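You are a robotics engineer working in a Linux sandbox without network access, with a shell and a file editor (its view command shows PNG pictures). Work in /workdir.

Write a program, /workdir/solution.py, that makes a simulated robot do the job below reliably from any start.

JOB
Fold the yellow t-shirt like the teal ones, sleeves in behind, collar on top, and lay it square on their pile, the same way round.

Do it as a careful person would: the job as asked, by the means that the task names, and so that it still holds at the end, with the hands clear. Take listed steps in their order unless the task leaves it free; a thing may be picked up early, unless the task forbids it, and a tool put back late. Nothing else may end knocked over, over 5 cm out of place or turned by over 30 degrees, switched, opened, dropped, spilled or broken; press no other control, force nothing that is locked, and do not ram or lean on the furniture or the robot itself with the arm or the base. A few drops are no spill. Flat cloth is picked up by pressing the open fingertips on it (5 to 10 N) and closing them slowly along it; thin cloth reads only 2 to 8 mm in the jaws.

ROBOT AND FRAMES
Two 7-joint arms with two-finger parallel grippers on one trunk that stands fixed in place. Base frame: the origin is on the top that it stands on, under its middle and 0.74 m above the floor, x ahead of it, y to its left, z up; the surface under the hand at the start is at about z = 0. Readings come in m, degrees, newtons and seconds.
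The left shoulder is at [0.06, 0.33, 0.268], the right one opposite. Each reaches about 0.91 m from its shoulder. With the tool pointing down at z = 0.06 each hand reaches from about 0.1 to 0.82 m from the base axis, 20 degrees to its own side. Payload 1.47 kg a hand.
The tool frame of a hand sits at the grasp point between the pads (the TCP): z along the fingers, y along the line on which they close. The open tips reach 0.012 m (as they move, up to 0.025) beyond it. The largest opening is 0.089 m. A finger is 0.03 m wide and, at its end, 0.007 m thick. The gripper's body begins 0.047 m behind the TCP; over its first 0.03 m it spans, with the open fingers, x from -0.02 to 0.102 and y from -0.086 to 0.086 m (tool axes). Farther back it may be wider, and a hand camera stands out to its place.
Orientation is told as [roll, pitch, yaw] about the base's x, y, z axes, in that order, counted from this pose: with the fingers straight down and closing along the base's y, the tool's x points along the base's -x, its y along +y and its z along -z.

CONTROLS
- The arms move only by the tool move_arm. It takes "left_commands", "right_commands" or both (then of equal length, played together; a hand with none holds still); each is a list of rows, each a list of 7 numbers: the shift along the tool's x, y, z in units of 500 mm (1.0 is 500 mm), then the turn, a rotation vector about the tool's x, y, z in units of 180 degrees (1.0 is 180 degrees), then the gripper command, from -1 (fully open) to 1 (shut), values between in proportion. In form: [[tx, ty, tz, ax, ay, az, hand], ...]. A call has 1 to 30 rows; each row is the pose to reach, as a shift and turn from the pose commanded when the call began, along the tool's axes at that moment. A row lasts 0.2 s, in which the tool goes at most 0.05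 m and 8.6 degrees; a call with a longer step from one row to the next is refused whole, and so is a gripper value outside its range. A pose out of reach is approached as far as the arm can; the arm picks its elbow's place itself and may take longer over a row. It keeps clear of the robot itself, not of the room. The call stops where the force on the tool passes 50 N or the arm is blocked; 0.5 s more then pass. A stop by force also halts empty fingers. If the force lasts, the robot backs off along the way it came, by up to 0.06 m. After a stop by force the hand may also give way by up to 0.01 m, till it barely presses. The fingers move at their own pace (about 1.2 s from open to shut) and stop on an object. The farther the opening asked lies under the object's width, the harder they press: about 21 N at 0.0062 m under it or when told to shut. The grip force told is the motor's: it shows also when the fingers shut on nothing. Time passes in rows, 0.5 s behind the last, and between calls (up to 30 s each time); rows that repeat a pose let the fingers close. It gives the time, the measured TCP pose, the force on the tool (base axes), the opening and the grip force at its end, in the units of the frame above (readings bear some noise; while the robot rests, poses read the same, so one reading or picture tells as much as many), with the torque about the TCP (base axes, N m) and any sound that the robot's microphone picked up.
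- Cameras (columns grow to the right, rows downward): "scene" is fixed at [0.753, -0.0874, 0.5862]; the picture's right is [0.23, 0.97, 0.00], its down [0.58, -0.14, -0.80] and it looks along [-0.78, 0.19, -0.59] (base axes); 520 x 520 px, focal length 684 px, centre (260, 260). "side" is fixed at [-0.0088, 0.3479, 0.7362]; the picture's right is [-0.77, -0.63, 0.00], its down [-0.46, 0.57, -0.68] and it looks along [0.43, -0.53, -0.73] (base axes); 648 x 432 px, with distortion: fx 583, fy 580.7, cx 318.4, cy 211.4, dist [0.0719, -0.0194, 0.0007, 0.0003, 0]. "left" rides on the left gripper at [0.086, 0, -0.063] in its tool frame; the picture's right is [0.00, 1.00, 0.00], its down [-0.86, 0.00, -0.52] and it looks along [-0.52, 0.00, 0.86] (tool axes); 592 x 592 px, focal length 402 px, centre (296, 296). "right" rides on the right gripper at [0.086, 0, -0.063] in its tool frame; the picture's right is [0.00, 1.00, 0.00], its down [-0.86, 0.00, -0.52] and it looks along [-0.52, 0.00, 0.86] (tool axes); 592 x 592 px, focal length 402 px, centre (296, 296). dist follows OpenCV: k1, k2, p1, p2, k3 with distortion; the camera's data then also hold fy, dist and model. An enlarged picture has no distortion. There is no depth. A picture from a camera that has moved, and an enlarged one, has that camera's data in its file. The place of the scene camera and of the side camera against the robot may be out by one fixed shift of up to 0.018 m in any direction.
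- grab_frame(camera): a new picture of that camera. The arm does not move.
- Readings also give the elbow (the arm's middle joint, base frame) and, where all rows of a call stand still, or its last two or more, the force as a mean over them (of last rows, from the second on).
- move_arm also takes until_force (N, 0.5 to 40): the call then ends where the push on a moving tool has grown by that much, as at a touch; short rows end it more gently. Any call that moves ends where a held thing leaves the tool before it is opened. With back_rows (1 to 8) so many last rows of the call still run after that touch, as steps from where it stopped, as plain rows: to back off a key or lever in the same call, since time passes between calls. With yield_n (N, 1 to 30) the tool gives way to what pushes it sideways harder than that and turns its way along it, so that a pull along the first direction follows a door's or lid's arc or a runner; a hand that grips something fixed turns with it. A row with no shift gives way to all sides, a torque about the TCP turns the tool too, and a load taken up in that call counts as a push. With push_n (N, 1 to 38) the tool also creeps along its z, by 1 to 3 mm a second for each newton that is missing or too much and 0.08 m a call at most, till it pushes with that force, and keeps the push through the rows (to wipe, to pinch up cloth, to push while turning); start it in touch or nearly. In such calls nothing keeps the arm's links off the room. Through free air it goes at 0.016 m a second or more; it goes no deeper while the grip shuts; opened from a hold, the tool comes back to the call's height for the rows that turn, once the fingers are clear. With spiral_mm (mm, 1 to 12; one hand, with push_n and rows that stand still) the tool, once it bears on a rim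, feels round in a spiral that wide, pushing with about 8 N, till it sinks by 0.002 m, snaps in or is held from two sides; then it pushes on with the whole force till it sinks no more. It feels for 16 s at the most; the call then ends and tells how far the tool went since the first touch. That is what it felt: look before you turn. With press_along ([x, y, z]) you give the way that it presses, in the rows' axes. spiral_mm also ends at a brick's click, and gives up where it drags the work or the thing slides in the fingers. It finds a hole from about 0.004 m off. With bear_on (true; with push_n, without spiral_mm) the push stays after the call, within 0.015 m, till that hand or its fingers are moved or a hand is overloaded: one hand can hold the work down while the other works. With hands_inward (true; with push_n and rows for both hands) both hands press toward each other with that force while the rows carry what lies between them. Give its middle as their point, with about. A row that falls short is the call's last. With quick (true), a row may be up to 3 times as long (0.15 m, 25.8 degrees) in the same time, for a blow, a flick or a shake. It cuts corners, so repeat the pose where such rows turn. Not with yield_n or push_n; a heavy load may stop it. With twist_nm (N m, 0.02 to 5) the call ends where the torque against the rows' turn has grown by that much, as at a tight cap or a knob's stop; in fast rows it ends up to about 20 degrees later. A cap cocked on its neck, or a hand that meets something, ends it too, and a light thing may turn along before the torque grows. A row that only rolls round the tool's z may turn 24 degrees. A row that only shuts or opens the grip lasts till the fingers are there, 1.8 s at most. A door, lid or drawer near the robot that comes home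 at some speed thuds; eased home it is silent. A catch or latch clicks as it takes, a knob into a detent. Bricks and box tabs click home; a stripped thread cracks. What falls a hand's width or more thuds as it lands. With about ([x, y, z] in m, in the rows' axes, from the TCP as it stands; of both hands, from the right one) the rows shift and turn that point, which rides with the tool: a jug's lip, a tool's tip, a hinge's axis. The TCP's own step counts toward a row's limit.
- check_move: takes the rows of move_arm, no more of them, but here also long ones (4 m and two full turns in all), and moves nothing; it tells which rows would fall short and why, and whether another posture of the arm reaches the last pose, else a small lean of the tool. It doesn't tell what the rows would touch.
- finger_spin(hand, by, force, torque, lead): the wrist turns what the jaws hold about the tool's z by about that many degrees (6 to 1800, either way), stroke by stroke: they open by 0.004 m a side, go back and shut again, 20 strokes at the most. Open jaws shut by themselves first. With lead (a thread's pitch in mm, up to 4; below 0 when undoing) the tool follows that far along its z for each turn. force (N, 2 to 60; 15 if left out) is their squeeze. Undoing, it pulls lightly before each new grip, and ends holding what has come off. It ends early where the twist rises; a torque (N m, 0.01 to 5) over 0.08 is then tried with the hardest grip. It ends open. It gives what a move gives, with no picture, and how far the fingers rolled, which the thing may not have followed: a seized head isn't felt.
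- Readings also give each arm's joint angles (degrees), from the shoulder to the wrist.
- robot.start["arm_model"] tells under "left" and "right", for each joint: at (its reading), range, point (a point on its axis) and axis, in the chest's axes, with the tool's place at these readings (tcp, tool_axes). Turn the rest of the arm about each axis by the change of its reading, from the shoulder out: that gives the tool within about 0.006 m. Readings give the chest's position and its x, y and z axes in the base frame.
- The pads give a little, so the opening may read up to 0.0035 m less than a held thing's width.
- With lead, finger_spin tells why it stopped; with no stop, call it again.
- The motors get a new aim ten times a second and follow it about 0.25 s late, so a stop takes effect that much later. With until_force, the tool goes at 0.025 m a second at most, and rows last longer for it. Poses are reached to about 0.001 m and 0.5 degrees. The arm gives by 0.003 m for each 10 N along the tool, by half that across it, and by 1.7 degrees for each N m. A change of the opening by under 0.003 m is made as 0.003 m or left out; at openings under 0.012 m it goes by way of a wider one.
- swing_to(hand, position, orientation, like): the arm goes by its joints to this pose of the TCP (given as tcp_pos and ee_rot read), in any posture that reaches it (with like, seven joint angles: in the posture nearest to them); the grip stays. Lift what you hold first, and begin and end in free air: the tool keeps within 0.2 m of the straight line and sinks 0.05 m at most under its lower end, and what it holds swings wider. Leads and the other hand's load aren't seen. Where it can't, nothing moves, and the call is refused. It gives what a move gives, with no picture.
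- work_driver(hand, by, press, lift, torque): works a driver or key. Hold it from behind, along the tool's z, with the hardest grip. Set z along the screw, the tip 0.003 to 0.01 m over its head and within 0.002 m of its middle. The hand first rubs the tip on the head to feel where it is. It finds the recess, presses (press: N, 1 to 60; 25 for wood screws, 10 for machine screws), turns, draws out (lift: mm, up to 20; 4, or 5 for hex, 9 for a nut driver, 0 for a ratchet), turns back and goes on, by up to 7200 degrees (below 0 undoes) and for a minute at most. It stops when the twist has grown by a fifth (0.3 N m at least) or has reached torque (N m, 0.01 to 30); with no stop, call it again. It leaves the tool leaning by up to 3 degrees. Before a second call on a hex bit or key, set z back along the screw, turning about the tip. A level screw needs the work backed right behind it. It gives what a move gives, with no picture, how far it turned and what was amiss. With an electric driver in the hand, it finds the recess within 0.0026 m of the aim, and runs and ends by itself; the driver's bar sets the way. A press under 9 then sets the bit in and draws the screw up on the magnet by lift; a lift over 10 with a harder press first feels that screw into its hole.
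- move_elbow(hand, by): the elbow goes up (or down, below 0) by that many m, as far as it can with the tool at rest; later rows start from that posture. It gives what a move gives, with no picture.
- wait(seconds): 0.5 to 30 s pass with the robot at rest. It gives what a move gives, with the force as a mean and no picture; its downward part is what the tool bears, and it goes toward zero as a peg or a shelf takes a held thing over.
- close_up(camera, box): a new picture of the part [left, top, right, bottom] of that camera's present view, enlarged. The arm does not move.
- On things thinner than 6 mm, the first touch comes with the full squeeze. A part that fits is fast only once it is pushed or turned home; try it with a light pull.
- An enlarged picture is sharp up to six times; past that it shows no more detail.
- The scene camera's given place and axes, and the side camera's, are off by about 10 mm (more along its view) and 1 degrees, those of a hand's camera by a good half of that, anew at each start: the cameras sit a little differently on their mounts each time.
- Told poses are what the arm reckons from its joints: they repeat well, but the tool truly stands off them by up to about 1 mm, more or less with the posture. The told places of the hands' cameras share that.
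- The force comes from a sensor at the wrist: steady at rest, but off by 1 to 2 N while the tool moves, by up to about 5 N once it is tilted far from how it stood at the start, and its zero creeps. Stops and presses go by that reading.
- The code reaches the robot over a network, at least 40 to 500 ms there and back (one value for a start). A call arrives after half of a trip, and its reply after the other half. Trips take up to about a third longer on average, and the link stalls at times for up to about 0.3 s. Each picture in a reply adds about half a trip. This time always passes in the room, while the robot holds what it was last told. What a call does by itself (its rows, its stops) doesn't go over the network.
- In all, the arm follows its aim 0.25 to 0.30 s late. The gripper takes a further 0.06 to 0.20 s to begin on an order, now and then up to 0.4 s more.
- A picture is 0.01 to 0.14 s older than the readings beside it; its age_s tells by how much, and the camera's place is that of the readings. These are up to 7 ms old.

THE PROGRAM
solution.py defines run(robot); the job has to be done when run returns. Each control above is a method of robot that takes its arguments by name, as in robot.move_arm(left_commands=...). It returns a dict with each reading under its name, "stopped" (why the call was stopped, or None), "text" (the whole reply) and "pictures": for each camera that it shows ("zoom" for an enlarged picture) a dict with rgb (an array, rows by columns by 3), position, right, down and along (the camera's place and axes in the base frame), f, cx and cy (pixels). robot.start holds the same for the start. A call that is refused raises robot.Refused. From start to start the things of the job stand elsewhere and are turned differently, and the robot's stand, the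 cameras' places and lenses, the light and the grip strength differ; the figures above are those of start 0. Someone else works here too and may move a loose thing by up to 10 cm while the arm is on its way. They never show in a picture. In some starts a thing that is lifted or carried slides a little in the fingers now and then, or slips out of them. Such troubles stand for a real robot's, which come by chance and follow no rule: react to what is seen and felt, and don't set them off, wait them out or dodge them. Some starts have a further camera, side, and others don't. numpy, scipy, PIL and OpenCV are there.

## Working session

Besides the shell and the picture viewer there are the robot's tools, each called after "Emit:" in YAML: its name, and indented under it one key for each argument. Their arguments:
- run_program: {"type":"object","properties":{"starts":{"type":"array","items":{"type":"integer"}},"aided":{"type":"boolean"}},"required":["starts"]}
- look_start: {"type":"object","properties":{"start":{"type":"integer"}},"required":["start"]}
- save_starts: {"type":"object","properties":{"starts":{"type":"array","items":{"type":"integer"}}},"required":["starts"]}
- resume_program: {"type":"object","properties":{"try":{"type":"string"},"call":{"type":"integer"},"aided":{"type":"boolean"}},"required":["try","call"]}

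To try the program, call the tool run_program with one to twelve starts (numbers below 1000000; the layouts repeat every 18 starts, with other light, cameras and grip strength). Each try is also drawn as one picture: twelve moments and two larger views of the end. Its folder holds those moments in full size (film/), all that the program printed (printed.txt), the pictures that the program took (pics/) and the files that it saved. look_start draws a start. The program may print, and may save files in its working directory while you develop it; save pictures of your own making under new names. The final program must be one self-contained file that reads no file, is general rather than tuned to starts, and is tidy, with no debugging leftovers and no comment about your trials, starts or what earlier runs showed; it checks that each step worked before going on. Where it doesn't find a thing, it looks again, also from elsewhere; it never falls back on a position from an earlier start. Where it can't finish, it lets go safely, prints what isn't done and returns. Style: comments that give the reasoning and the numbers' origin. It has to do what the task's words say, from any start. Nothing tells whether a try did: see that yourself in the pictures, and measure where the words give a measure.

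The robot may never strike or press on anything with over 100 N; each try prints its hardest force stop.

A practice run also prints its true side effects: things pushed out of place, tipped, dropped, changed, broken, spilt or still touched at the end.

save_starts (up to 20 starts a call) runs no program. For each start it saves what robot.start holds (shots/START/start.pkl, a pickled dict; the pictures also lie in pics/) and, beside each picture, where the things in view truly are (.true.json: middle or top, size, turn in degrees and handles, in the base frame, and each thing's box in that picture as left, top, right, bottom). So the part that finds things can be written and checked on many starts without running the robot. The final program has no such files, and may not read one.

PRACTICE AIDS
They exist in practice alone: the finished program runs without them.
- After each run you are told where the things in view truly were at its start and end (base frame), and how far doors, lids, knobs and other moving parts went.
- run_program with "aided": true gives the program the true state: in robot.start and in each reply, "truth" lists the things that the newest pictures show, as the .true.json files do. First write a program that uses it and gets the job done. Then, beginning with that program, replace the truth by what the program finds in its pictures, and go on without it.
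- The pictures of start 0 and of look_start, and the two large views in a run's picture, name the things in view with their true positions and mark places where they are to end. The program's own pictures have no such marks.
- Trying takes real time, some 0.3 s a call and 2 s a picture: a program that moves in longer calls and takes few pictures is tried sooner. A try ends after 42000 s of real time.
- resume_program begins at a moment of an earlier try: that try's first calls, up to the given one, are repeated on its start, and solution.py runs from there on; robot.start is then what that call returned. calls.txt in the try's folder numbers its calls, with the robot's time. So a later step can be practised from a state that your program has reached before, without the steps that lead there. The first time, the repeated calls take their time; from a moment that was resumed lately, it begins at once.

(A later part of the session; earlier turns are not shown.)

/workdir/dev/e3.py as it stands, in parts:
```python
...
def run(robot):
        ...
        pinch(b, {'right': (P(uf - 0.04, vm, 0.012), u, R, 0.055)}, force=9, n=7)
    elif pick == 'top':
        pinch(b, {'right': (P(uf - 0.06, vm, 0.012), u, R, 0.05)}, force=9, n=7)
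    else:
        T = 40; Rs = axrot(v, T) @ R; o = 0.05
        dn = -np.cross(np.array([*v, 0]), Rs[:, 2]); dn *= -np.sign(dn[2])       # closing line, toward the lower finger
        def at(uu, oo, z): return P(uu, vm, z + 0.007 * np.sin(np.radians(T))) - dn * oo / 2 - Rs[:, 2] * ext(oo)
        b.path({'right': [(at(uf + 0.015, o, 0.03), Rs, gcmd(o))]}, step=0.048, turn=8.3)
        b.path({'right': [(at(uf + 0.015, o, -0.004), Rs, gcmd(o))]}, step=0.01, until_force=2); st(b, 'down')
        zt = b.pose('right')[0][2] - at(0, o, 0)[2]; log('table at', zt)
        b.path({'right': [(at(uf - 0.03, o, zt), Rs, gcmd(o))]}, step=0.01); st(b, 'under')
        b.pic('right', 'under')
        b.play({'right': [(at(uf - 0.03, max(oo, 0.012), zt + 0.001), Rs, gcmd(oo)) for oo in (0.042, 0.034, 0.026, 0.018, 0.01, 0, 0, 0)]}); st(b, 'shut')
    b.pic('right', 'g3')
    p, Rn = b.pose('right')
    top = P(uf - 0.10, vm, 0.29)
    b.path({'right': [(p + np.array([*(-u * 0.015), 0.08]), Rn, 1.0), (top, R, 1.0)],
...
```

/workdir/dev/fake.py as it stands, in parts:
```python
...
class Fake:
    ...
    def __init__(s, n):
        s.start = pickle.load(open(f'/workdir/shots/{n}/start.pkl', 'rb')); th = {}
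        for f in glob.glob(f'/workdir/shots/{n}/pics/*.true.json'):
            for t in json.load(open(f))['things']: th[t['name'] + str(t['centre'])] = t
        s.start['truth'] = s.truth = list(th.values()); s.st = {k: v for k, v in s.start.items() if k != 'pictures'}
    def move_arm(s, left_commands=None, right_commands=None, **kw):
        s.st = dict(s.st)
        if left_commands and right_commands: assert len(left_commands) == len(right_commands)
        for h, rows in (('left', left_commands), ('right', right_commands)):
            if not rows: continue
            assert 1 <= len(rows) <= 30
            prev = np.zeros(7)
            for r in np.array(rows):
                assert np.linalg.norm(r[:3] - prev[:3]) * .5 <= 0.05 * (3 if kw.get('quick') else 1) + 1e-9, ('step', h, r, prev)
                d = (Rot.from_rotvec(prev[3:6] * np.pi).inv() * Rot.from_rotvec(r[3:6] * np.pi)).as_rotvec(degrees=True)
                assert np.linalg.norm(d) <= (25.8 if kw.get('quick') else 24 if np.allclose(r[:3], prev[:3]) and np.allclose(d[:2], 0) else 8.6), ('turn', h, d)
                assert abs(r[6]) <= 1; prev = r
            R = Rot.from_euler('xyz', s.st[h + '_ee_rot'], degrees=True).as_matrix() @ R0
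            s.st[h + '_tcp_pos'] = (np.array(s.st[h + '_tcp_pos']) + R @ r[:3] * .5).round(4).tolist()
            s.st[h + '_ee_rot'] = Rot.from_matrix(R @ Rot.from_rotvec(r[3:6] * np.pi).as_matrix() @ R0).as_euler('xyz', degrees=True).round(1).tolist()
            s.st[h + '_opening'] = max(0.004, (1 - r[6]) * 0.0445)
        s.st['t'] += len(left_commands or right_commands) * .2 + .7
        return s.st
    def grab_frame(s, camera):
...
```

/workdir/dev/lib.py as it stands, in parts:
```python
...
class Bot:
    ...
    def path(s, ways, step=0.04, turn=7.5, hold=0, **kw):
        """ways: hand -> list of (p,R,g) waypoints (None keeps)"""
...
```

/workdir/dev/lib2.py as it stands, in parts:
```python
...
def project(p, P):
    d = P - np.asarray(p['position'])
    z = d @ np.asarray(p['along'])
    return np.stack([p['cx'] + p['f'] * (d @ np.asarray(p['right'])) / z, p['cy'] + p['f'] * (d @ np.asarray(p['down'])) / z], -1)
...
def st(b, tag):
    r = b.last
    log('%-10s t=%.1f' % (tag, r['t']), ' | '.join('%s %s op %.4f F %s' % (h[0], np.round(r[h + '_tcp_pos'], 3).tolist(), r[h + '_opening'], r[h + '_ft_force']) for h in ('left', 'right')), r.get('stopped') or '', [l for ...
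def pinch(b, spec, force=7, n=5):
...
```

View /workdir/view/a.png

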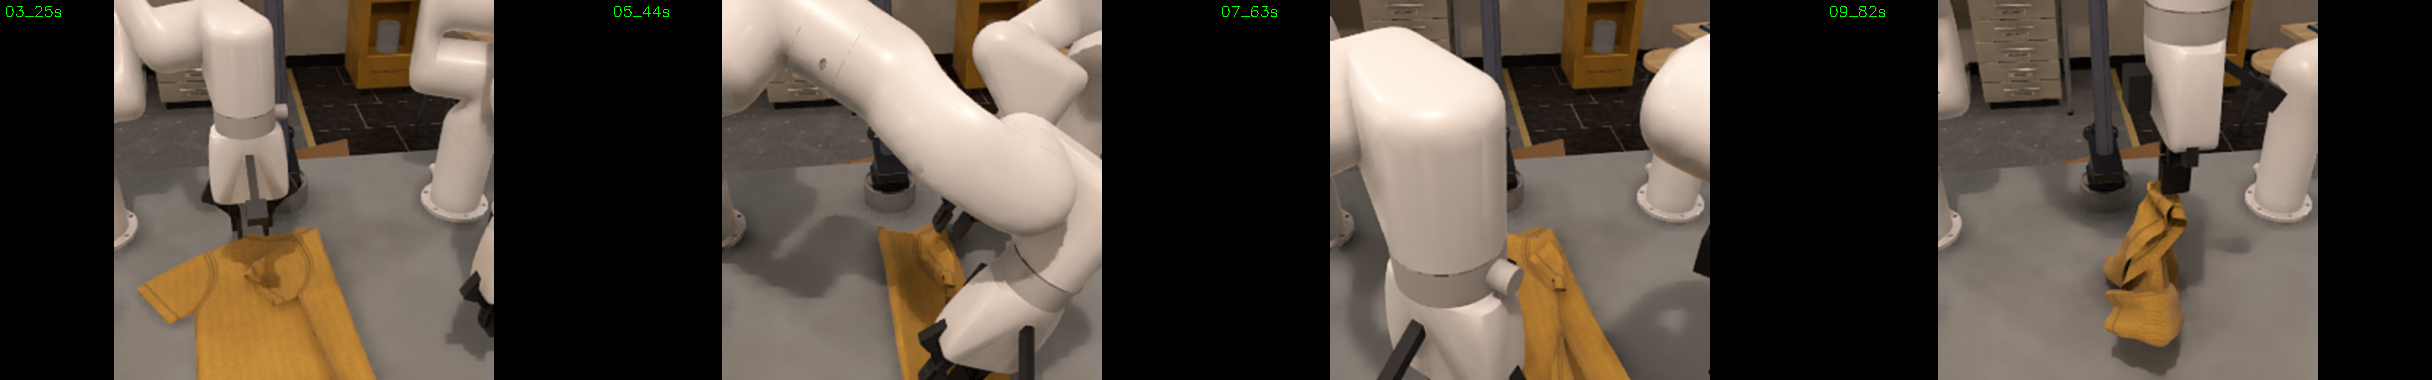

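```bash
cd /workdir; cat > sol.py <<'E'
import cv2
import numpy as np
from scipy.optimize import least_squares
from scipy.spatial import cKDTree
from scipy.spatial.transform import Rotation

HANDS = {"left": 1, "right": -1}
UP = np.array([0.0, 0.0, 1.0])
FINGERS_DOWN = np.diag([-1.0, 1.0, -1.0])
WIDE = 0.089
CAMERA = np.array([0.086, 0.0, -0.063])
CAMERA_TILT = 31.0

K = dict(side_e=0.030, side_d=0.043, side_k=0.8, side_z=0.014, sweep=0.03, sweep_up=0.003, side_loss=0.003, width=0.0,
         hem_e=0.025, hem_d=0.04, hem_lean=8, hem_lean2=14, hem_pitch=0, hem_end=0.097, hem_k=0.75, hem_z=0.028, hem_sweep=0.0,
         pick_e=0.035, pick_d=0.052, pick_tilt=0, pick_f=9, lay_t0=35, lay_t1=45, lay_over=0.025, lay_sag=0.015, lay_z=0.012, lay_add=0.0)


class Trouble(Exception):
    """A step did not work."""


# ---------------------------------------------------------------- geometry

def attitude(yaw, pitch=0.0, roll=0.0):
    return Rotation.from_euler("xyz", [roll, pitch, yaw], degrees=True).as_matrix() @ FINGERS_DOWN


def turn(axis, degrees):
    return Rotation.from_rotvec(np.radians(degrees) * np.asarray(axis)).as_matrix()


def tip_reach(opening):
    return np.interp(opening, [0.02, 0.035, 0.05, 0.07, WIDE], [0.025, 0.0243, 0.0228, 0.0185, 0.012])


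class Frame:
    """Axes of a shirt on the table: u from the collar toward the hem, v to the left of u."""

    def __init__(self, origin, yaw):
        self.origin, self.yaw = np.asarray(origin, float)[:2], yaw
        c, s = np.cos(np.radians(yaw)), np.sin(np.radians(yaw))
        self.u, self.v = np.array([c, s, 0.0]), np.array([-s, c, 0.0])
        self.axes = np.array([[c, s], [-s, c]])

    def at(self, u, v, z=0.0):
        return np.array([*(self.origin + np.array([u, v]) @ self.axes), z])

    def local(self, points):
        return (np.asarray(points)[..., :2] - self.origin) @ self.axes.T

    def world(self, points):
        return points @ self.axes + self.origin

    def moved(self, u, v, yaw=0.0):
        return Frame(self.at(u, v), self.yaw + yaw)


def crossings(outline, axis, value):
    """The lowest and highest place at which the closed outline crosses the line axis = value."""
    a, b = outline, np.roll(outline, -1, axis=0)
    hit = (a[:, axis] <= value) != (b[:, axis] <= value)
    if not hit.any():
        raise Trouble("the cloth is not where it was expected")
    a, b = a[hit], b[hit]
    across = a[:, 1 - axis] + (value - a[:, axis]) / (b[:, axis] - a[:, axis]) * (b - a)[:, 1 - axis]
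    return np.array([across.min(), across.max()])


def edges(outline, axis, low, high):
    """Places along the axis, and the outline's two edges at each."""
    places = np.linspace(low, high, 15)
    return places, np.array([crossings(outline, axis, p) for p in places])


def centred(frame, points, low, high):
    """The frame, shifted and turned onto the outline's middle line between u = low and high."""
    for _ in range(2):
        places, sides = edges(frame.local(points), 0, low, high)
        slope, offset = np.polyfit(places, sides.mean(axis=1), 1)
        frame = frame.moved(0.0, offset, np.degrees(np.arctan(slope)))
    return frame


def notches(points):
    """The outline's hollows, deepest first: (depth, deepest point, both rims)."""
    grid = np.round(points * 1e4).astype(np.int32)
    hull = np.sort(cv2.convexHull(grid, returnPoints=False)[:, 0])
    found = []
    for i, j in zip(hull, [*hull[1:], hull[0] + len(points)]):
        arc = points[np.arange(i, j + 1) % len(points)]
        chord = arc[-1] - arc[0]
        depth = np.abs((arc - arc[0]) @ [chord[1], -chord[0]]) / max(np.linalg.norm(chord), 1e-9)
        found.append((depth.max(), arc[depth.argmax()], arc[0], arc[-1]))
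    return sorted(found, key=lambda notch: -notch[0])


def gaps(points, outline):
    """Signed distances of points from a closed outline."""
    along = np.roll(outline, -3, axis=0) - np.roll(outline, 3, axis=0)
    normal = along[:, ::-1] * [1, -1] / np.maximum(np.linalg.norm(along, axis=1, keepdims=True), 1e-9)
    distance, i = cKDTree(outline).query(points)
    signed = np.sum((points - outline[i]) * normal[i], axis=1)
    return np.where(distance < 0.003, signed, np.sign(signed) * distance)


def match(shape, points, frame):
    """The frame, near the given one, in which the shape's points lie on the outline; and their gaps."""
    def misfit(x):
        return gaps(frame.moved(x[0], x[1], x[2] * 300).world(shape), points)
    x = np.zeros(3)
    for scale in (0.02, 0.003):
        x = least_squares(misfit, x, loss="cauchy", f_scale=scale, x_scale=0.01, max_nfev=25).x
    return frame.moved(x[0], x[1], x[2] * 300), np.abs(misfit(x))


# ---------------------------------------------------------------- moving

class Arms:
    """Moves the hands through poses (fingertip point, attitude, opening)."""

    def __init__(self, robot):
        self.robot, self.state = robot, robot.start
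        self.asked = {hand: WIDE for hand in HANDS}

    def opening(self, hand):
        return self.state[hand + "_opening"]

    def tool(self, hand):
        roll, pitch, yaw = self.state[hand + "_ee_rot"]
        return np.array(self.state[hand + "_tcp_pos"]), attitude(yaw, pitch, roll)

    def pose(self, hand):
        tcp, axes = self.tool(hand)
        return tcp + axes[:, 2] * tip_reach(self.asked[hand]), axes, self.asked[hand]

    def play(self, poses, **options):
        """One row for each pose."""
        count = len(next(iter(poses.values())))
        for first in range(0, count, 30):
            commands = {}
            for hand, sequence in poses.items():
                tcp, axes = self.tool(hand)
                push = axes[:, 2] @ self.state[hand + "_ft_force"]
                if push < -3:
                    tcp = tcp - axes[:, 2] * push * 0.0003
                rows = []
                for tip, goal, opening in sequence[first:first + 30]:
                    shift = axes.T @ (tip - goal[:, 2] * tip_reach(opening) - tcp)
                    spin = Rotation.from_matrix(axes.T @ goal).as_rotvec()
                    rows.append([*(shift / 0.5).tolist(), *(spin / np.pi).tolist(), float(1 - 2 * opening / WIDE)])
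                    self.asked[hand] = opening
                commands[hand + "_commands"] = rows
            self.state = self.robot.move_arm(**commands, **options)
            if "until_force" in options:
                return
            if self.state["stopped"]:
                raise Trouble("an arm was stopped: " + self.state["stopped"])
            for hand, sequence in poses.items():
                if np.linalg.norm(self.pose(hand)[0] - sequence[first:first + 30][-1][0]) > 0.02:
                    raise Trouble(f"the {hand} hand could not reach its place")

    def lines(self, ways, step=0.047, start=None):
        """Rows along straight lines through the waypoints, the hands in step."""
        now = start or {hand: self.pose(hand) for hand in ways}
        poses = {hand: [] for hand in ways}
        for leg in zip(*ways.values()):
            goals = dict(zip(ways, leg))
            spins = {h: Rotation.from_matrix(now[h][1].T @ goals[h][1]).as_rotvec() for h in ways}
            count = 1
            for hand in ways:
                angle = np.linalg.norm(spins[hand])
                travel = np.linalg.norm(goals[hand][0] - now[hand][0]) + 0.025 * angle
                travel += abs(tip_reach(goals[hand][2]) - tip_reach(now[hand][2]))
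                count = max(count, int(np.ceil(travel / step)), int(np.ceil(np.degrees(angle) / 8.3)))
            for hand in ways:
                (a, axes, a_open), (b, _, b_open) = now[hand], goals[hand]
                for f in np.arange(1, count + 1) / count:
                    poses[hand].append((a + f * (b - a), axes @ Rotation.from_rotvec(f * spins[hand]).as_matrix(),
                                        a_open + f * (b_open - a_open)))
            now = goals
        return poses

    def move(self, step=0.047, **ways):
        self.play(self.lines(ways, step))

    def pinch(self, bites, force=7):
        """bites: hand -> (inner fingertip's place, outward direction, attitude, opening)."""
        above = {hand: (inner + out * opening / 2, axes, opening) for hand, (inner, out, axes, opening) in bites.items()}
        self.move(0.015, **{hand: [(tip + UP * 0.002, axes, opening)] for hand, (tip, axes, opening) in above.items()})
        poses = {}
        for hand, (_, out, _, opening) in bites.items():
            tip, axes, _ = self.pose(hand)
            tcp = tip - axes[:, 2] * tip_reach(opening)
            steps = [opening] * 3 + list(np.linspace(opening, 0, 7)[1:]) + [0.0] * 2
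            poses[hand] = [(tcp - out * (opening - max(o, 0.004)) / 2 + axes[:, 2] * tip_reach(o), axes, o) for o in steps]
        self.play(poses, push_n=force)

    def arch(self, ends, height, count):
        """Carry on half ellipses to the ends (hand -> (place, attitude))."""
        poses = {}
        for hand, (end, goal) in ends.items():
            tip, axes, _ = self.pose(hand)
            spin = Rotation.from_matrix(axes.T @ goal).as_rotvec()
            rise = height * np.linalg.norm((end - tip)[:2]) / 2
            poses[hand] = [(tip + (end - tip) * (1 - np.cos(np.pi * f)) / 2 + UP * rise * np.sin(np.pi * f),
                            axes @ Rotation.from_rotvec(f * spin).as_matrix(), 0.0)
                           for f in np.arange(1, count + 1) / count]
        self.play(poses)

    def let_go(self, strokes, opening=0.03, rise=0.08):
        """Open, stroke along the given vector, and rise."""
        ways = {}
        for hand, stroke in strokes.items():
            tip, axes, _ = self.pose(hand)
            places = [tip] * 3 + [tip + stroke * f for f in (1 / 3, 2 / 3, 1)] + [tip + stroke + UP * rise]
            ways[hand] = [(place, axes, opening) for place in places]
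        self.move(0.035, **ways)


# ---------------------------------------------------------------- seeing

class Eye:
    """The right hand's camera."""

    def __init__(self, arms):
        self.arms = arms
        self.error = np.zeros(6)

    def picture(self):
        picture = self.arms.robot.grab_frame(camera="right")["pictures"]["right"]
        return dict(picture, opening=self.arms.opening("right"))

    @staticmethod
    def pose_over(place, height, yaw):
        axes = attitude(yaw, CAMERA_TILT)
        tcp = np.array([place[0], place[1], height]) - axes @ CAMERA
        return tcp + axes[:, 2] * tip_reach(WIDE), axes, WIDE

    def to_table(self, picture, pixels, z, error=None):
        error = self.error if error is None else error
        axes = np.array([picture["right"], picture["down"], picture["along"]]).T
        place = picture["position"] + axes @ error[:3]
        rays = np.column_stack([(pixels + 0.5 - [picture["cx"], picture["cy"]]) / picture["f"], np.ones(len(pixels))])
        rays = rays @ (axes @ Rotation.from_rotvec(error[3:]).as_matrix()).T
        return (place + rays * (z - place[2]) / np.minimum(rays[:, 2:], -0.05))[:, :2]

    @staticmethod
    def hidden(picture):
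        """The pixels at the picture's rim and round the fingers."""
        mask = np.ones(picture["rgb"].shape[:2], np.uint8)
        mask[3:-3, 3:-3] = 0
        s, c = np.sin(np.radians(CAMERA_TILT)), np.cos(np.radians(CAMERA_TILT))
        axes = np.array([[0, 1, 0], [-c, 0, -s], [-s, 0, c]])
        half, reach = picture["opening"] / 2, tip_reach(picture["opening"])
        for side in (1, -1):
            box = np.array([[x, side * (half + y), z] for x in (-0.022, 0.022)
                            for y, z in ((-0.007, reach + 0.005), (0.014, reach + 0.005), (-0.007, -0.05), (0.04, -0.05))])
            seen = (box - CAMERA) @ axes.T
            pixels = seen[:, :2] / seen[:, 2:] * picture["f"] + [picture["cx"], picture["cy"]]
            cv2.fillConvexPoly(mask, cv2.convexHull(pixels.astype(np.int32)), 1)
        return mask.astype(bool)

    @staticmethod
    def coloured(picture, colour):
        r, g, b = cv2.GaussianBlur(picture["rgb"].astype(np.float32), (0, 0), 0.8).transpose(2, 0, 1)
        total = r + g + b + 20
        if colour == "yellow":
            mask = ((r - b) / total > 0.24) & (g > 0.5 * r)
        else:
            mask = ((g - r) / total > 0.12) & (g > 0.9 * b)
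        return cv2.morphologyEx(mask.astype(np.uint8), cv2.MORPH_OPEN, np.ones((3, 3), np.uint8))

    def contour(self, picture, colour):
        """The rim of the largest patch of that colour on the table, and which of its pixels are true edge."""
        best, largest = None, 0.002
        for rim in cv2.findContours(self.coloured(picture, colour), cv2.RETR_EXTERNAL, cv2.CHAIN_APPROX_NONE)[0]:
            points = self.to_table(picture, rim[:, 0], 0.0)
            area, (x, y) = cv2.contourArea(points.astype(np.float32)), points.mean(axis=0)
            if area > largest and 0.05 < x < 0.75 and -0.75 < y < 0.45:
                best, largest = rim[:, 0], area
        if best is None:
            raise Trouble(f"no {colour} shirt is in view")
        clear = ~self.hidden(picture)[best[:, 1], best[:, 0]]
        smooth = sum(np.roll(best, k, axis=0) for k in range(-2, 3)) / 5
        return smooth, clear

    def outline(self, picture, colour, z):
        pixels, clear = self.contour(picture, colour)
        return self.to_table(picture, pixels, z), clear

    def calibrate(self, pictures):
        """Find how the camera sits, from views of the flat shirt; the last one shows it whole."""
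        whole = self.contour(pictures[-1], "yellow")[0]
        parts = []
        for picture in pictures[:-1]:
            pixels, clear = self.contour(picture, "yellow")
            parts.append((picture, pixels[clear][::5]))
        spread = np.array([0.006] * 3 + [0.01] * 3)

        def misfit(x):
            outline = self.to_table(pictures[-1], whole, 0.003, x * spread)
            points = np.vstack([self.to_table(picture, pixels, 0.003, x * spread) for picture, pixels in parts])
            return np.concatenate([gaps(points, outline) / 0.002, x])
        x = np.zeros(6)
        for scale in (5.0, 1.0):
            x = least_squares(misfit, x, loss="soft_l1", f_scale=scale, max_nfev=15).x
        self.error = x * spread
        return np.percentile(np.abs(misfit(x)[:-6]), 80) * 0.002


class FlatShirt:
    """The pose and measures of the spread shirt; the frame's origin is the middle of the neckline."""

    def __init__(self, points):
        (_, pit_a, *_), (_, pit_b, *_) = notches(points)[:2]
        frame = Frame((pit_a + pit_b) / 2, np.degrees(np.arctan2(*(pit_a - pit_b) * [-1, 1])))
        top, hem = crossings(frame.local(points), 1, 0.0)
        if -top > hem:
            frame, hem = frame.moved(0, 0, 180), -top
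        frame = centred(Frame(frame.origin, (frame.yaw + 180) % 360 - 180), points, 0.04, hem - 0.03)
        top, hem = crossings(frame.local(points), 1, 0.0)
        self.frame = frame.moved(top, 0.0)
        self.shape = self.frame.local(points)
        self.length = hem - top
        self.collar = -self.shape[:, 0].min()
        self.cuff = np.mean([self.shape[np.argmax(s * self.shape[:, 1]), 0] for s in (1, -1)])
        self.lopsided = np.percentile(np.abs(gaps(self.shape * [1, -1], self.shape)), 95)


class Pile:
    """The pose and size of the pile; the frame's origin is its middle."""

    def __init__(self, points):
        middle, _, yaw = cv2.minAreaRect(points.astype(np.float32))
        frames = [Frame(middle, (yaw + 90 * k + 180) % 360 - 180) for k in range(4)]

        def neckline(frame):
            ends = edges(frame.local(points), 1, -0.06, 0.06)[1][:, 0]
            return ends[6:9].mean() - (ends[:4].min() + ends[-4:].min()) / 2
        self.notch = sorted(map(neckline, frames))
        frame = centred(max(frames, key=neckline), points, -0.055, 0.06)
        local = frame.local(points)
        self.frame = frame.moved((local[:, 0].min() + local[:, 0].max()) / 2, 0.0)
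        self.shape = self.frame.local(points)
        self.length = np.ptp(local[:, 0])
        self.width = np.diff(edges(self.shape, 0, -0.055, 0.06)[1]).mean()


# ---------------------------------------------------------------- the job

class Job:
    def __init__(self, robot):
        self.arms = Arms(robot)
        self.eye = Eye(self.arms)
        self.aside = (np.array([0.38, 0.28, 0.15]), attitude(180), 0.03)

    def look(self, place, height, yaw, via=None):
        """A picture straight down on the place, with the left hand out of the way."""
        ways = {"left": [self.aside], "right": [self.eye.pose_over(place, height, yaw)]}
        if via:
            ways = {hand: [via[hand]] + way for hand, way in ways.items()}
        self.arms.move(**ways)
        return self.eye.picture()

    def survey(self):
        arms, eye = self.arms, self.eye
        pictures = [dict(arms.robot.start["pictures"]["right"], opening=WIDE)]
        middle = np.array([0.31, 0.02])
        for yaw, place, height in ((0, middle, 0.52), (-90, middle + [0.02, -0.17], 0.52)):
            arms.move(left=[(self.aside[0] + UP * 0.1, attitude(45 - yaw), 0.03)], right=[eye.pose_over(place, height, yaw)])
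            pictures.append(eye.picture())
        middle = eye.outline(pictures[1], "yellow", 0.003)[0].mean(axis=0)
        place = eye.outline(pictures[2], "teal", 0.03)[0].mean(axis=0)
        pile = self.look(place, 0.38, -90)
        place = Pile(eye.outline(pile, "teal", 0.03)[0]).frame.origin
        arms.move(right=[(np.array([*place, 0.12]), attitude(-90), 0.03), (np.array([*place, 0.065]), attitude(-90), 0.03)])
        arms.play(arms.lines({"right": [(np.array([*place, 0.0]), attitude(-90), 0.03)]}, 0.005), until_force=2)
        self.pile_top = arms.pose("right")[0][2]
        via = {"left": self.aside, "right": (np.array([max(place[0], 0.35), place[1] + 0.05, 0.2]), attitude(-110), WIDE)}
        pictures.append(self.look(middle + [0.03, 0.0], 0.52, -180, via))
        self.residual = eye.calibrate(pictures)
        self.pile = Pile(eye.outline(pile, "teal", self.pile_top - 0.01)[0])
        self.points = eye.outline(pictures[-1], "yellow", 0.003)[0]
        self.shirt = FlatShirt(self.points)
        self.frame = self.shirt.frame

    def fold_side(self, side):
        arms, shirt, frame = self.arms, self.shirt, self.frame
        outline = frame.local(self.points)
        axes = attitude(frame.yaw + 180)
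        out = side * frame.v
        crease = (self.pile.width + K['width']) / 2 + K['side_loss']
        bites, ends = {}, {}
        for hand, own in HANDS.items():
            u, inset = (shirt.length - 0.02, K['side_e']) if own == side else (shirt.cuff + 0.017, K['side_e'] + 0.003)
            v = (side * crossings(outline, 0, u)).max() - inset
            bites[hand] = (frame.at(u, side * v, 0.003), out, axes, K['side_d'])
            z = K['side_z'] + (0.004 if side < 0 and own != side else 0.0)
            ends[hand] = (frame.at(u, side * (2 * crease - v), z), axes)
        ways = {}
        for hand, own in HANDS.items():
            inner, _, _, opening = bites[hand]
            near = inner + UP * 0.11 if own == side else frame.at(0.13, own * 0.08, 0.13)
            ways[hand] = [(near, axes, opening), (inner + out * opening / 2 + UP * 0.03, axes, opening)]
        arms.move(**ways)
        arms.pinch(bites)
        arms.arch(ends, K['side_k'], 12)
        arms.let_go({hand: -out * K['sweep'] + UP * K['sweep_up'] for hand in HANDS})
        via = {hand: (frame.at(0.35 if own == side else 0.13, own * 0.14, 0.12), axes, 0.03) for hand, own in HANDS.items()}
        self.points = self.eye.outline(self.look(frame.at(0.2, 0), 0.46, -180, via), "yellow", 0.005)[0]
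        if side > 0:
            self.frame, _ = match(shirt.shape[shirt.shape[:, 1] < 0.04][::4], self.points, frame)
        else:
            frame = centred(frame, self.points, 0.04, shirt.length - 0.03)
            self.frame = frame.moved(crossings(frame.local(self.points), 1, 0.0)[0], 0.0)

    def fold_hem(self):
        arms, frame = self.arms, self.frame
        outline = frame.local(self.points)
        bites, ends, ways = {}, {}, {}
        for hand, side in HANDS.items():
            u = crossings(outline, 1, side * 0.06)[1] - 0.02
            v = (side * crossings(outline, 0, u)).max() - K['hem_e']
            axes = turn(frame.u, -side * K['hem_lean']) @ attitude(frame.yaw + 180)
            bites[hand] = (frame.at(u, side * v, 0.006), side * frame.v, axes, K['hem_d'])
            axes2 = turn(frame.v, -K['hem_pitch']) @ turn(frame.u, -side * K['hem_lean2']) @ attitude(frame.yaw + 180)
            ends[hand] = (frame.at(K['hem_end'], side * (v + 0.002), K['hem_z']), axes2)
            ways[hand] = [(frame.at(u, side * 0.12, 0.1), axes, K['hem_d']), (frame.at(u, side * (v + K['hem_d'] / 2), 0.036), axes, K['hem_d'])]
        arms.move(**ways)
        arms.pinch(bites)
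        arms.arch(ends, K['hem_k'], 14)
        arms.let_go({hand: side * frame.v * K['hem_sweep'] + UP * 0.006 for hand, side in HANDS.items()})
        via = {hand: (frame.at(0.16, side * 0.13, 0.15), attitude(frame.yaw + 180), 0.03) for hand, side in HANDS.items()}
        self.points = self.eye.outline(self.look(frame.at(0.1, 0), 0.36, -90, via), "yellow", 0.012)[0]

    def pick(self):
        arms, frame = self.arms, self.frame
        outline = frame.local(self.points)
        places, ends = edges(outline, 1, -0.055, 0.055)
        slope, fold = np.polyfit(places, ends[:, 1], 1)
        middle = edges(outline, 0, fold - 0.06, fold - 0.02)[1].mean()
        self.fold = fold
        frame = frame.moved(fold + slope * middle, middle, -np.degrees(np.arctan(slope)) / 2)
        axes = turn(frame.v, K['pick_tilt']) @ attitude(frame.yaw - 90)
        e, d = K['pick_e'], K['pick_d']
        arms.move(right=[(frame.at(d / 2 - e, 0, 0.06), axes, d)])
        arms.pinch({"right": (frame.at(-e, 0, 0.012), frame.u, axes, d)}, K['pick_f'])
        self.hang = fold + self.shirt.collar - e
        upright = attitude(frame.yaw - 90)
        arms.move(0.03, right=[(frame.at(-e - 0.015, 0, 0.08), upright, 0.0), (frame.at(-0.1, 0, 0.16), upright, 0.0), (frame.at(-0.1, 0, self.hang + 0.09), upright, 0.0)])

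    def carry(self):
        arms, pile = self.arms, self.pile
        frame, top, hang = pile.frame, self.pile_top, self.hang
        z = top + hang + 0.05
        yaw = (self.frame.yaw - 90 + frame.yaw - 270) / 2
        axes = turn(frame.v, K['lay_t0']) @ attitude(frame.yaw - 270)
        arms.move(0.03, right=[(np.array([0.36, -0.2, z]), attitude(yaw), 0.0), (frame.at(0.02, 0, z), axes, 0.0),
                               (frame.at(-pile.length / 2 - 0.015, 0, z), axes, 0.0)])

    def lay(self):
        arms, pile = self.arms, self.pile
        frame, top, hang = pile.frame, self.pile_top, self.hang
        near = -pile.length / 2
        reach = pile.length / 2 + (hang + K['pick_e']) / 2 - K['pick_e'] + K['lay_add']
        way = []
        for f in np.linspace(0, 1, 15):
            angle = f * np.pi / 2
            radius = (hang - K['lay_over']) * (1 - f) + reach * f - K['lay_sag'] * np.sin(2 * angle)
            axes = turn(frame.v, K['lay_t0'] + f * (K['lay_t1'] - K['lay_t0'])) @ attitude(frame.yaw - 270)
            way.append((frame.at(near - 0.015 * (1 - f) + radius * np.sin(angle), 0, top + K['lay_z'] * f + radius * np.cos(angle)), axes, 0.0))
        arms.move(0.025, right=way)

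    def release(self):
        frame = self.pile.frame
        self.arms.let_go({"right": frame.u * 0.045 + UP * 0.015}, 0.035)

    def inspect(self):
        frame = self.pile.frame
        self.arms.move(right=[(frame.at(0.1, 0, 0.25), attitude(-180), WIDE), self.eye.pose_over(frame.origin, 0.40, -90)])
        self.eye.picture()

    def do(self):
        self.survey()
        self.fold_side(1)
        self.fold_side(-1)
        self.fold_hem()
        self.pick()
        self.carry()
        self.lay()
        self.release()
        self.inspect()


def run(robot):
    Job(robot).do()
E
python3 - <<'E'
import sys,glob,pickle,json,time; sys.path.insert(0,'.')
from sol import *
np.set_printoptions(precision=4,suppress=True)
def truth(n):
    th={}
    for f in glob.glob(f'shots/{n%18}/pics/*.true.json'):
        for t in json.load(open(f))['things']: th[t['name']+('T' if t['centre'][2]>0.02 else '')]=t
    return th
for d in sorted(glob.glob('runs/004*')):
    n=int(d.split('start')[1]); th=truth(n); eye=Eye(None)
    p=dict(pickle.load(open(d+'/s0.pkl','rb')),opening=0.089); p0=dict(pickle.load(open(d+'/p0.pkl','rb')),opening=0.089)
    st=dict(pickle.load(open(f'shots/{n}/start.pkl','rb'))['pictures']['right'],opening=0.089)
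    out='%2d'%n
    for cal in (0,1):
        t0=time.time()
        if cal: out+=' | res %.4f %.1fs'%(eye.calibrate([st,p]),time.time()-t0)
        pts,cl=eye.outline(p,'yellow',0.003); s=FlatShirt(pts); t=th['yellow t-shirt']; o=np.array(t['neck'][:2]); u=np.mean(t['own_corners'][:2],0)[:2]-o
        out+=' neck %s yaw %.1f L %.3f'%((s.frame.origin-o).round(3),s.frame.yaw-np.degrees(np.arctan2(u[1],u[0])),s.length)
    out+=' col %.3f cuff %.3f lop %.4f clear %.2f'%(s.collar,s.cuff,s.lopsided,cl.mean())
    pts,cl=eye.outline(p0,'teal',0.031); P=Pile(pts); t=th['folded teal t-shirtT']
    out+=' pile %s %.1f %.3f %.3f %s'%(P.frame.local(np.array(t['centre'])).round(3),P.frame.yaw-t['yaw']+90,P.length,P.width,np.round(P.notch[-2:],4))
    print(out)
E
```

```text
 0 neck [ 0.003 -0.   ] yaw 0.3 L 0.381 | res 0.0004 0.0s neck [ 0.002 -0.001] yaw 0.1 L 0.382 col 0.013 cuff 0.091 lop 0.0005 clear 0.88 pile [0.002 0.001] -0.7 0.190 0.165 [0.0028 0.0076]
 1 neck [0.001 0.01 ] yaw -0.3 L 0.395 | res 0.0005 0.0s neck [0.005 0.001] yaw -0.2 L 0.380 col 0.013 cuff 0.087 lop 0.0006 clear 0.87 pile [-0.003  0.002] -1.1 0.187 0.164 [0.0026 0.007 ]
11 neck [ 0.003 -0.001] yaw 0.2 L 0.379 | res 0.0006 0.0s neck [ 0.003 -0.002] yaw 0.0 L 0.381 col 0.013 cuff 0.090 lop 0.0010 clear 0.87 pile [ 0.    -0.001] -1.1 0.188 0.164 [0.0027 0.0076]
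15 neck [ 0.003 -0.002] yaw 0.4 L 0.381 | res 0.0007 0.0s neck [ 0.003 -0.001] yaw 0.3 L 0.382 col 0.013 cuff 0.089 lop 0.0010 clear 0.88 pile [-0.  0.] -0.8 0.189 0.165 [0.0031 0.0075]
16 neck [-0.002  0.006] yaw -0.1 L 0.380 | res 0.0006 0.0s neck [ 0.004 -0.   ] yaw -0.2 L 0.380 col 0.013 cuff 0.089 lop 0.0007 clear 0.86 pile [-0.001  0.001] -1.2 0.188 0.165 [0.0029 0.0079]
17 neck [0.005 0.   ] yaw 0.1 L 0.380 | res 0.0003 0.0s neck [ 0.003 -0.004] yaw -0.0 L 0.380 col 0.013 cuff 0.100 lop 0.0060 clear 0.89 pile [-0.001  0.001] -0.9 0.188 0.164 [0.0027 0.0076]
 2 neck [ 0.006 -0.004] yaw 0.4 L 0.383 | res 0.0006 0.0s neck [ 0.003 -0.001] yaw 0.2 L 0.383 col 0.014 cuff 0.094 lop 0.0007 clear 0.88 pile [ 0.001 -0.001] -0.3 0.191 0.166 [0.0029 0.0075]Traceback (most recent call last):
  File "<stdin>", line 17, in <module>
  File "/workdir/sol.py", line 289, in outline
    pixels, clear = self.contour(picture, colour)
                    ~~~~~~~~~~~~^^^^^^^^^^^^^^^^^
  File "/workdir/sol.py", line 283, in contour
    raise Trouble(f"no {colour} shirt is in view")
sol.Trouble: no yellow shirt is in view
```

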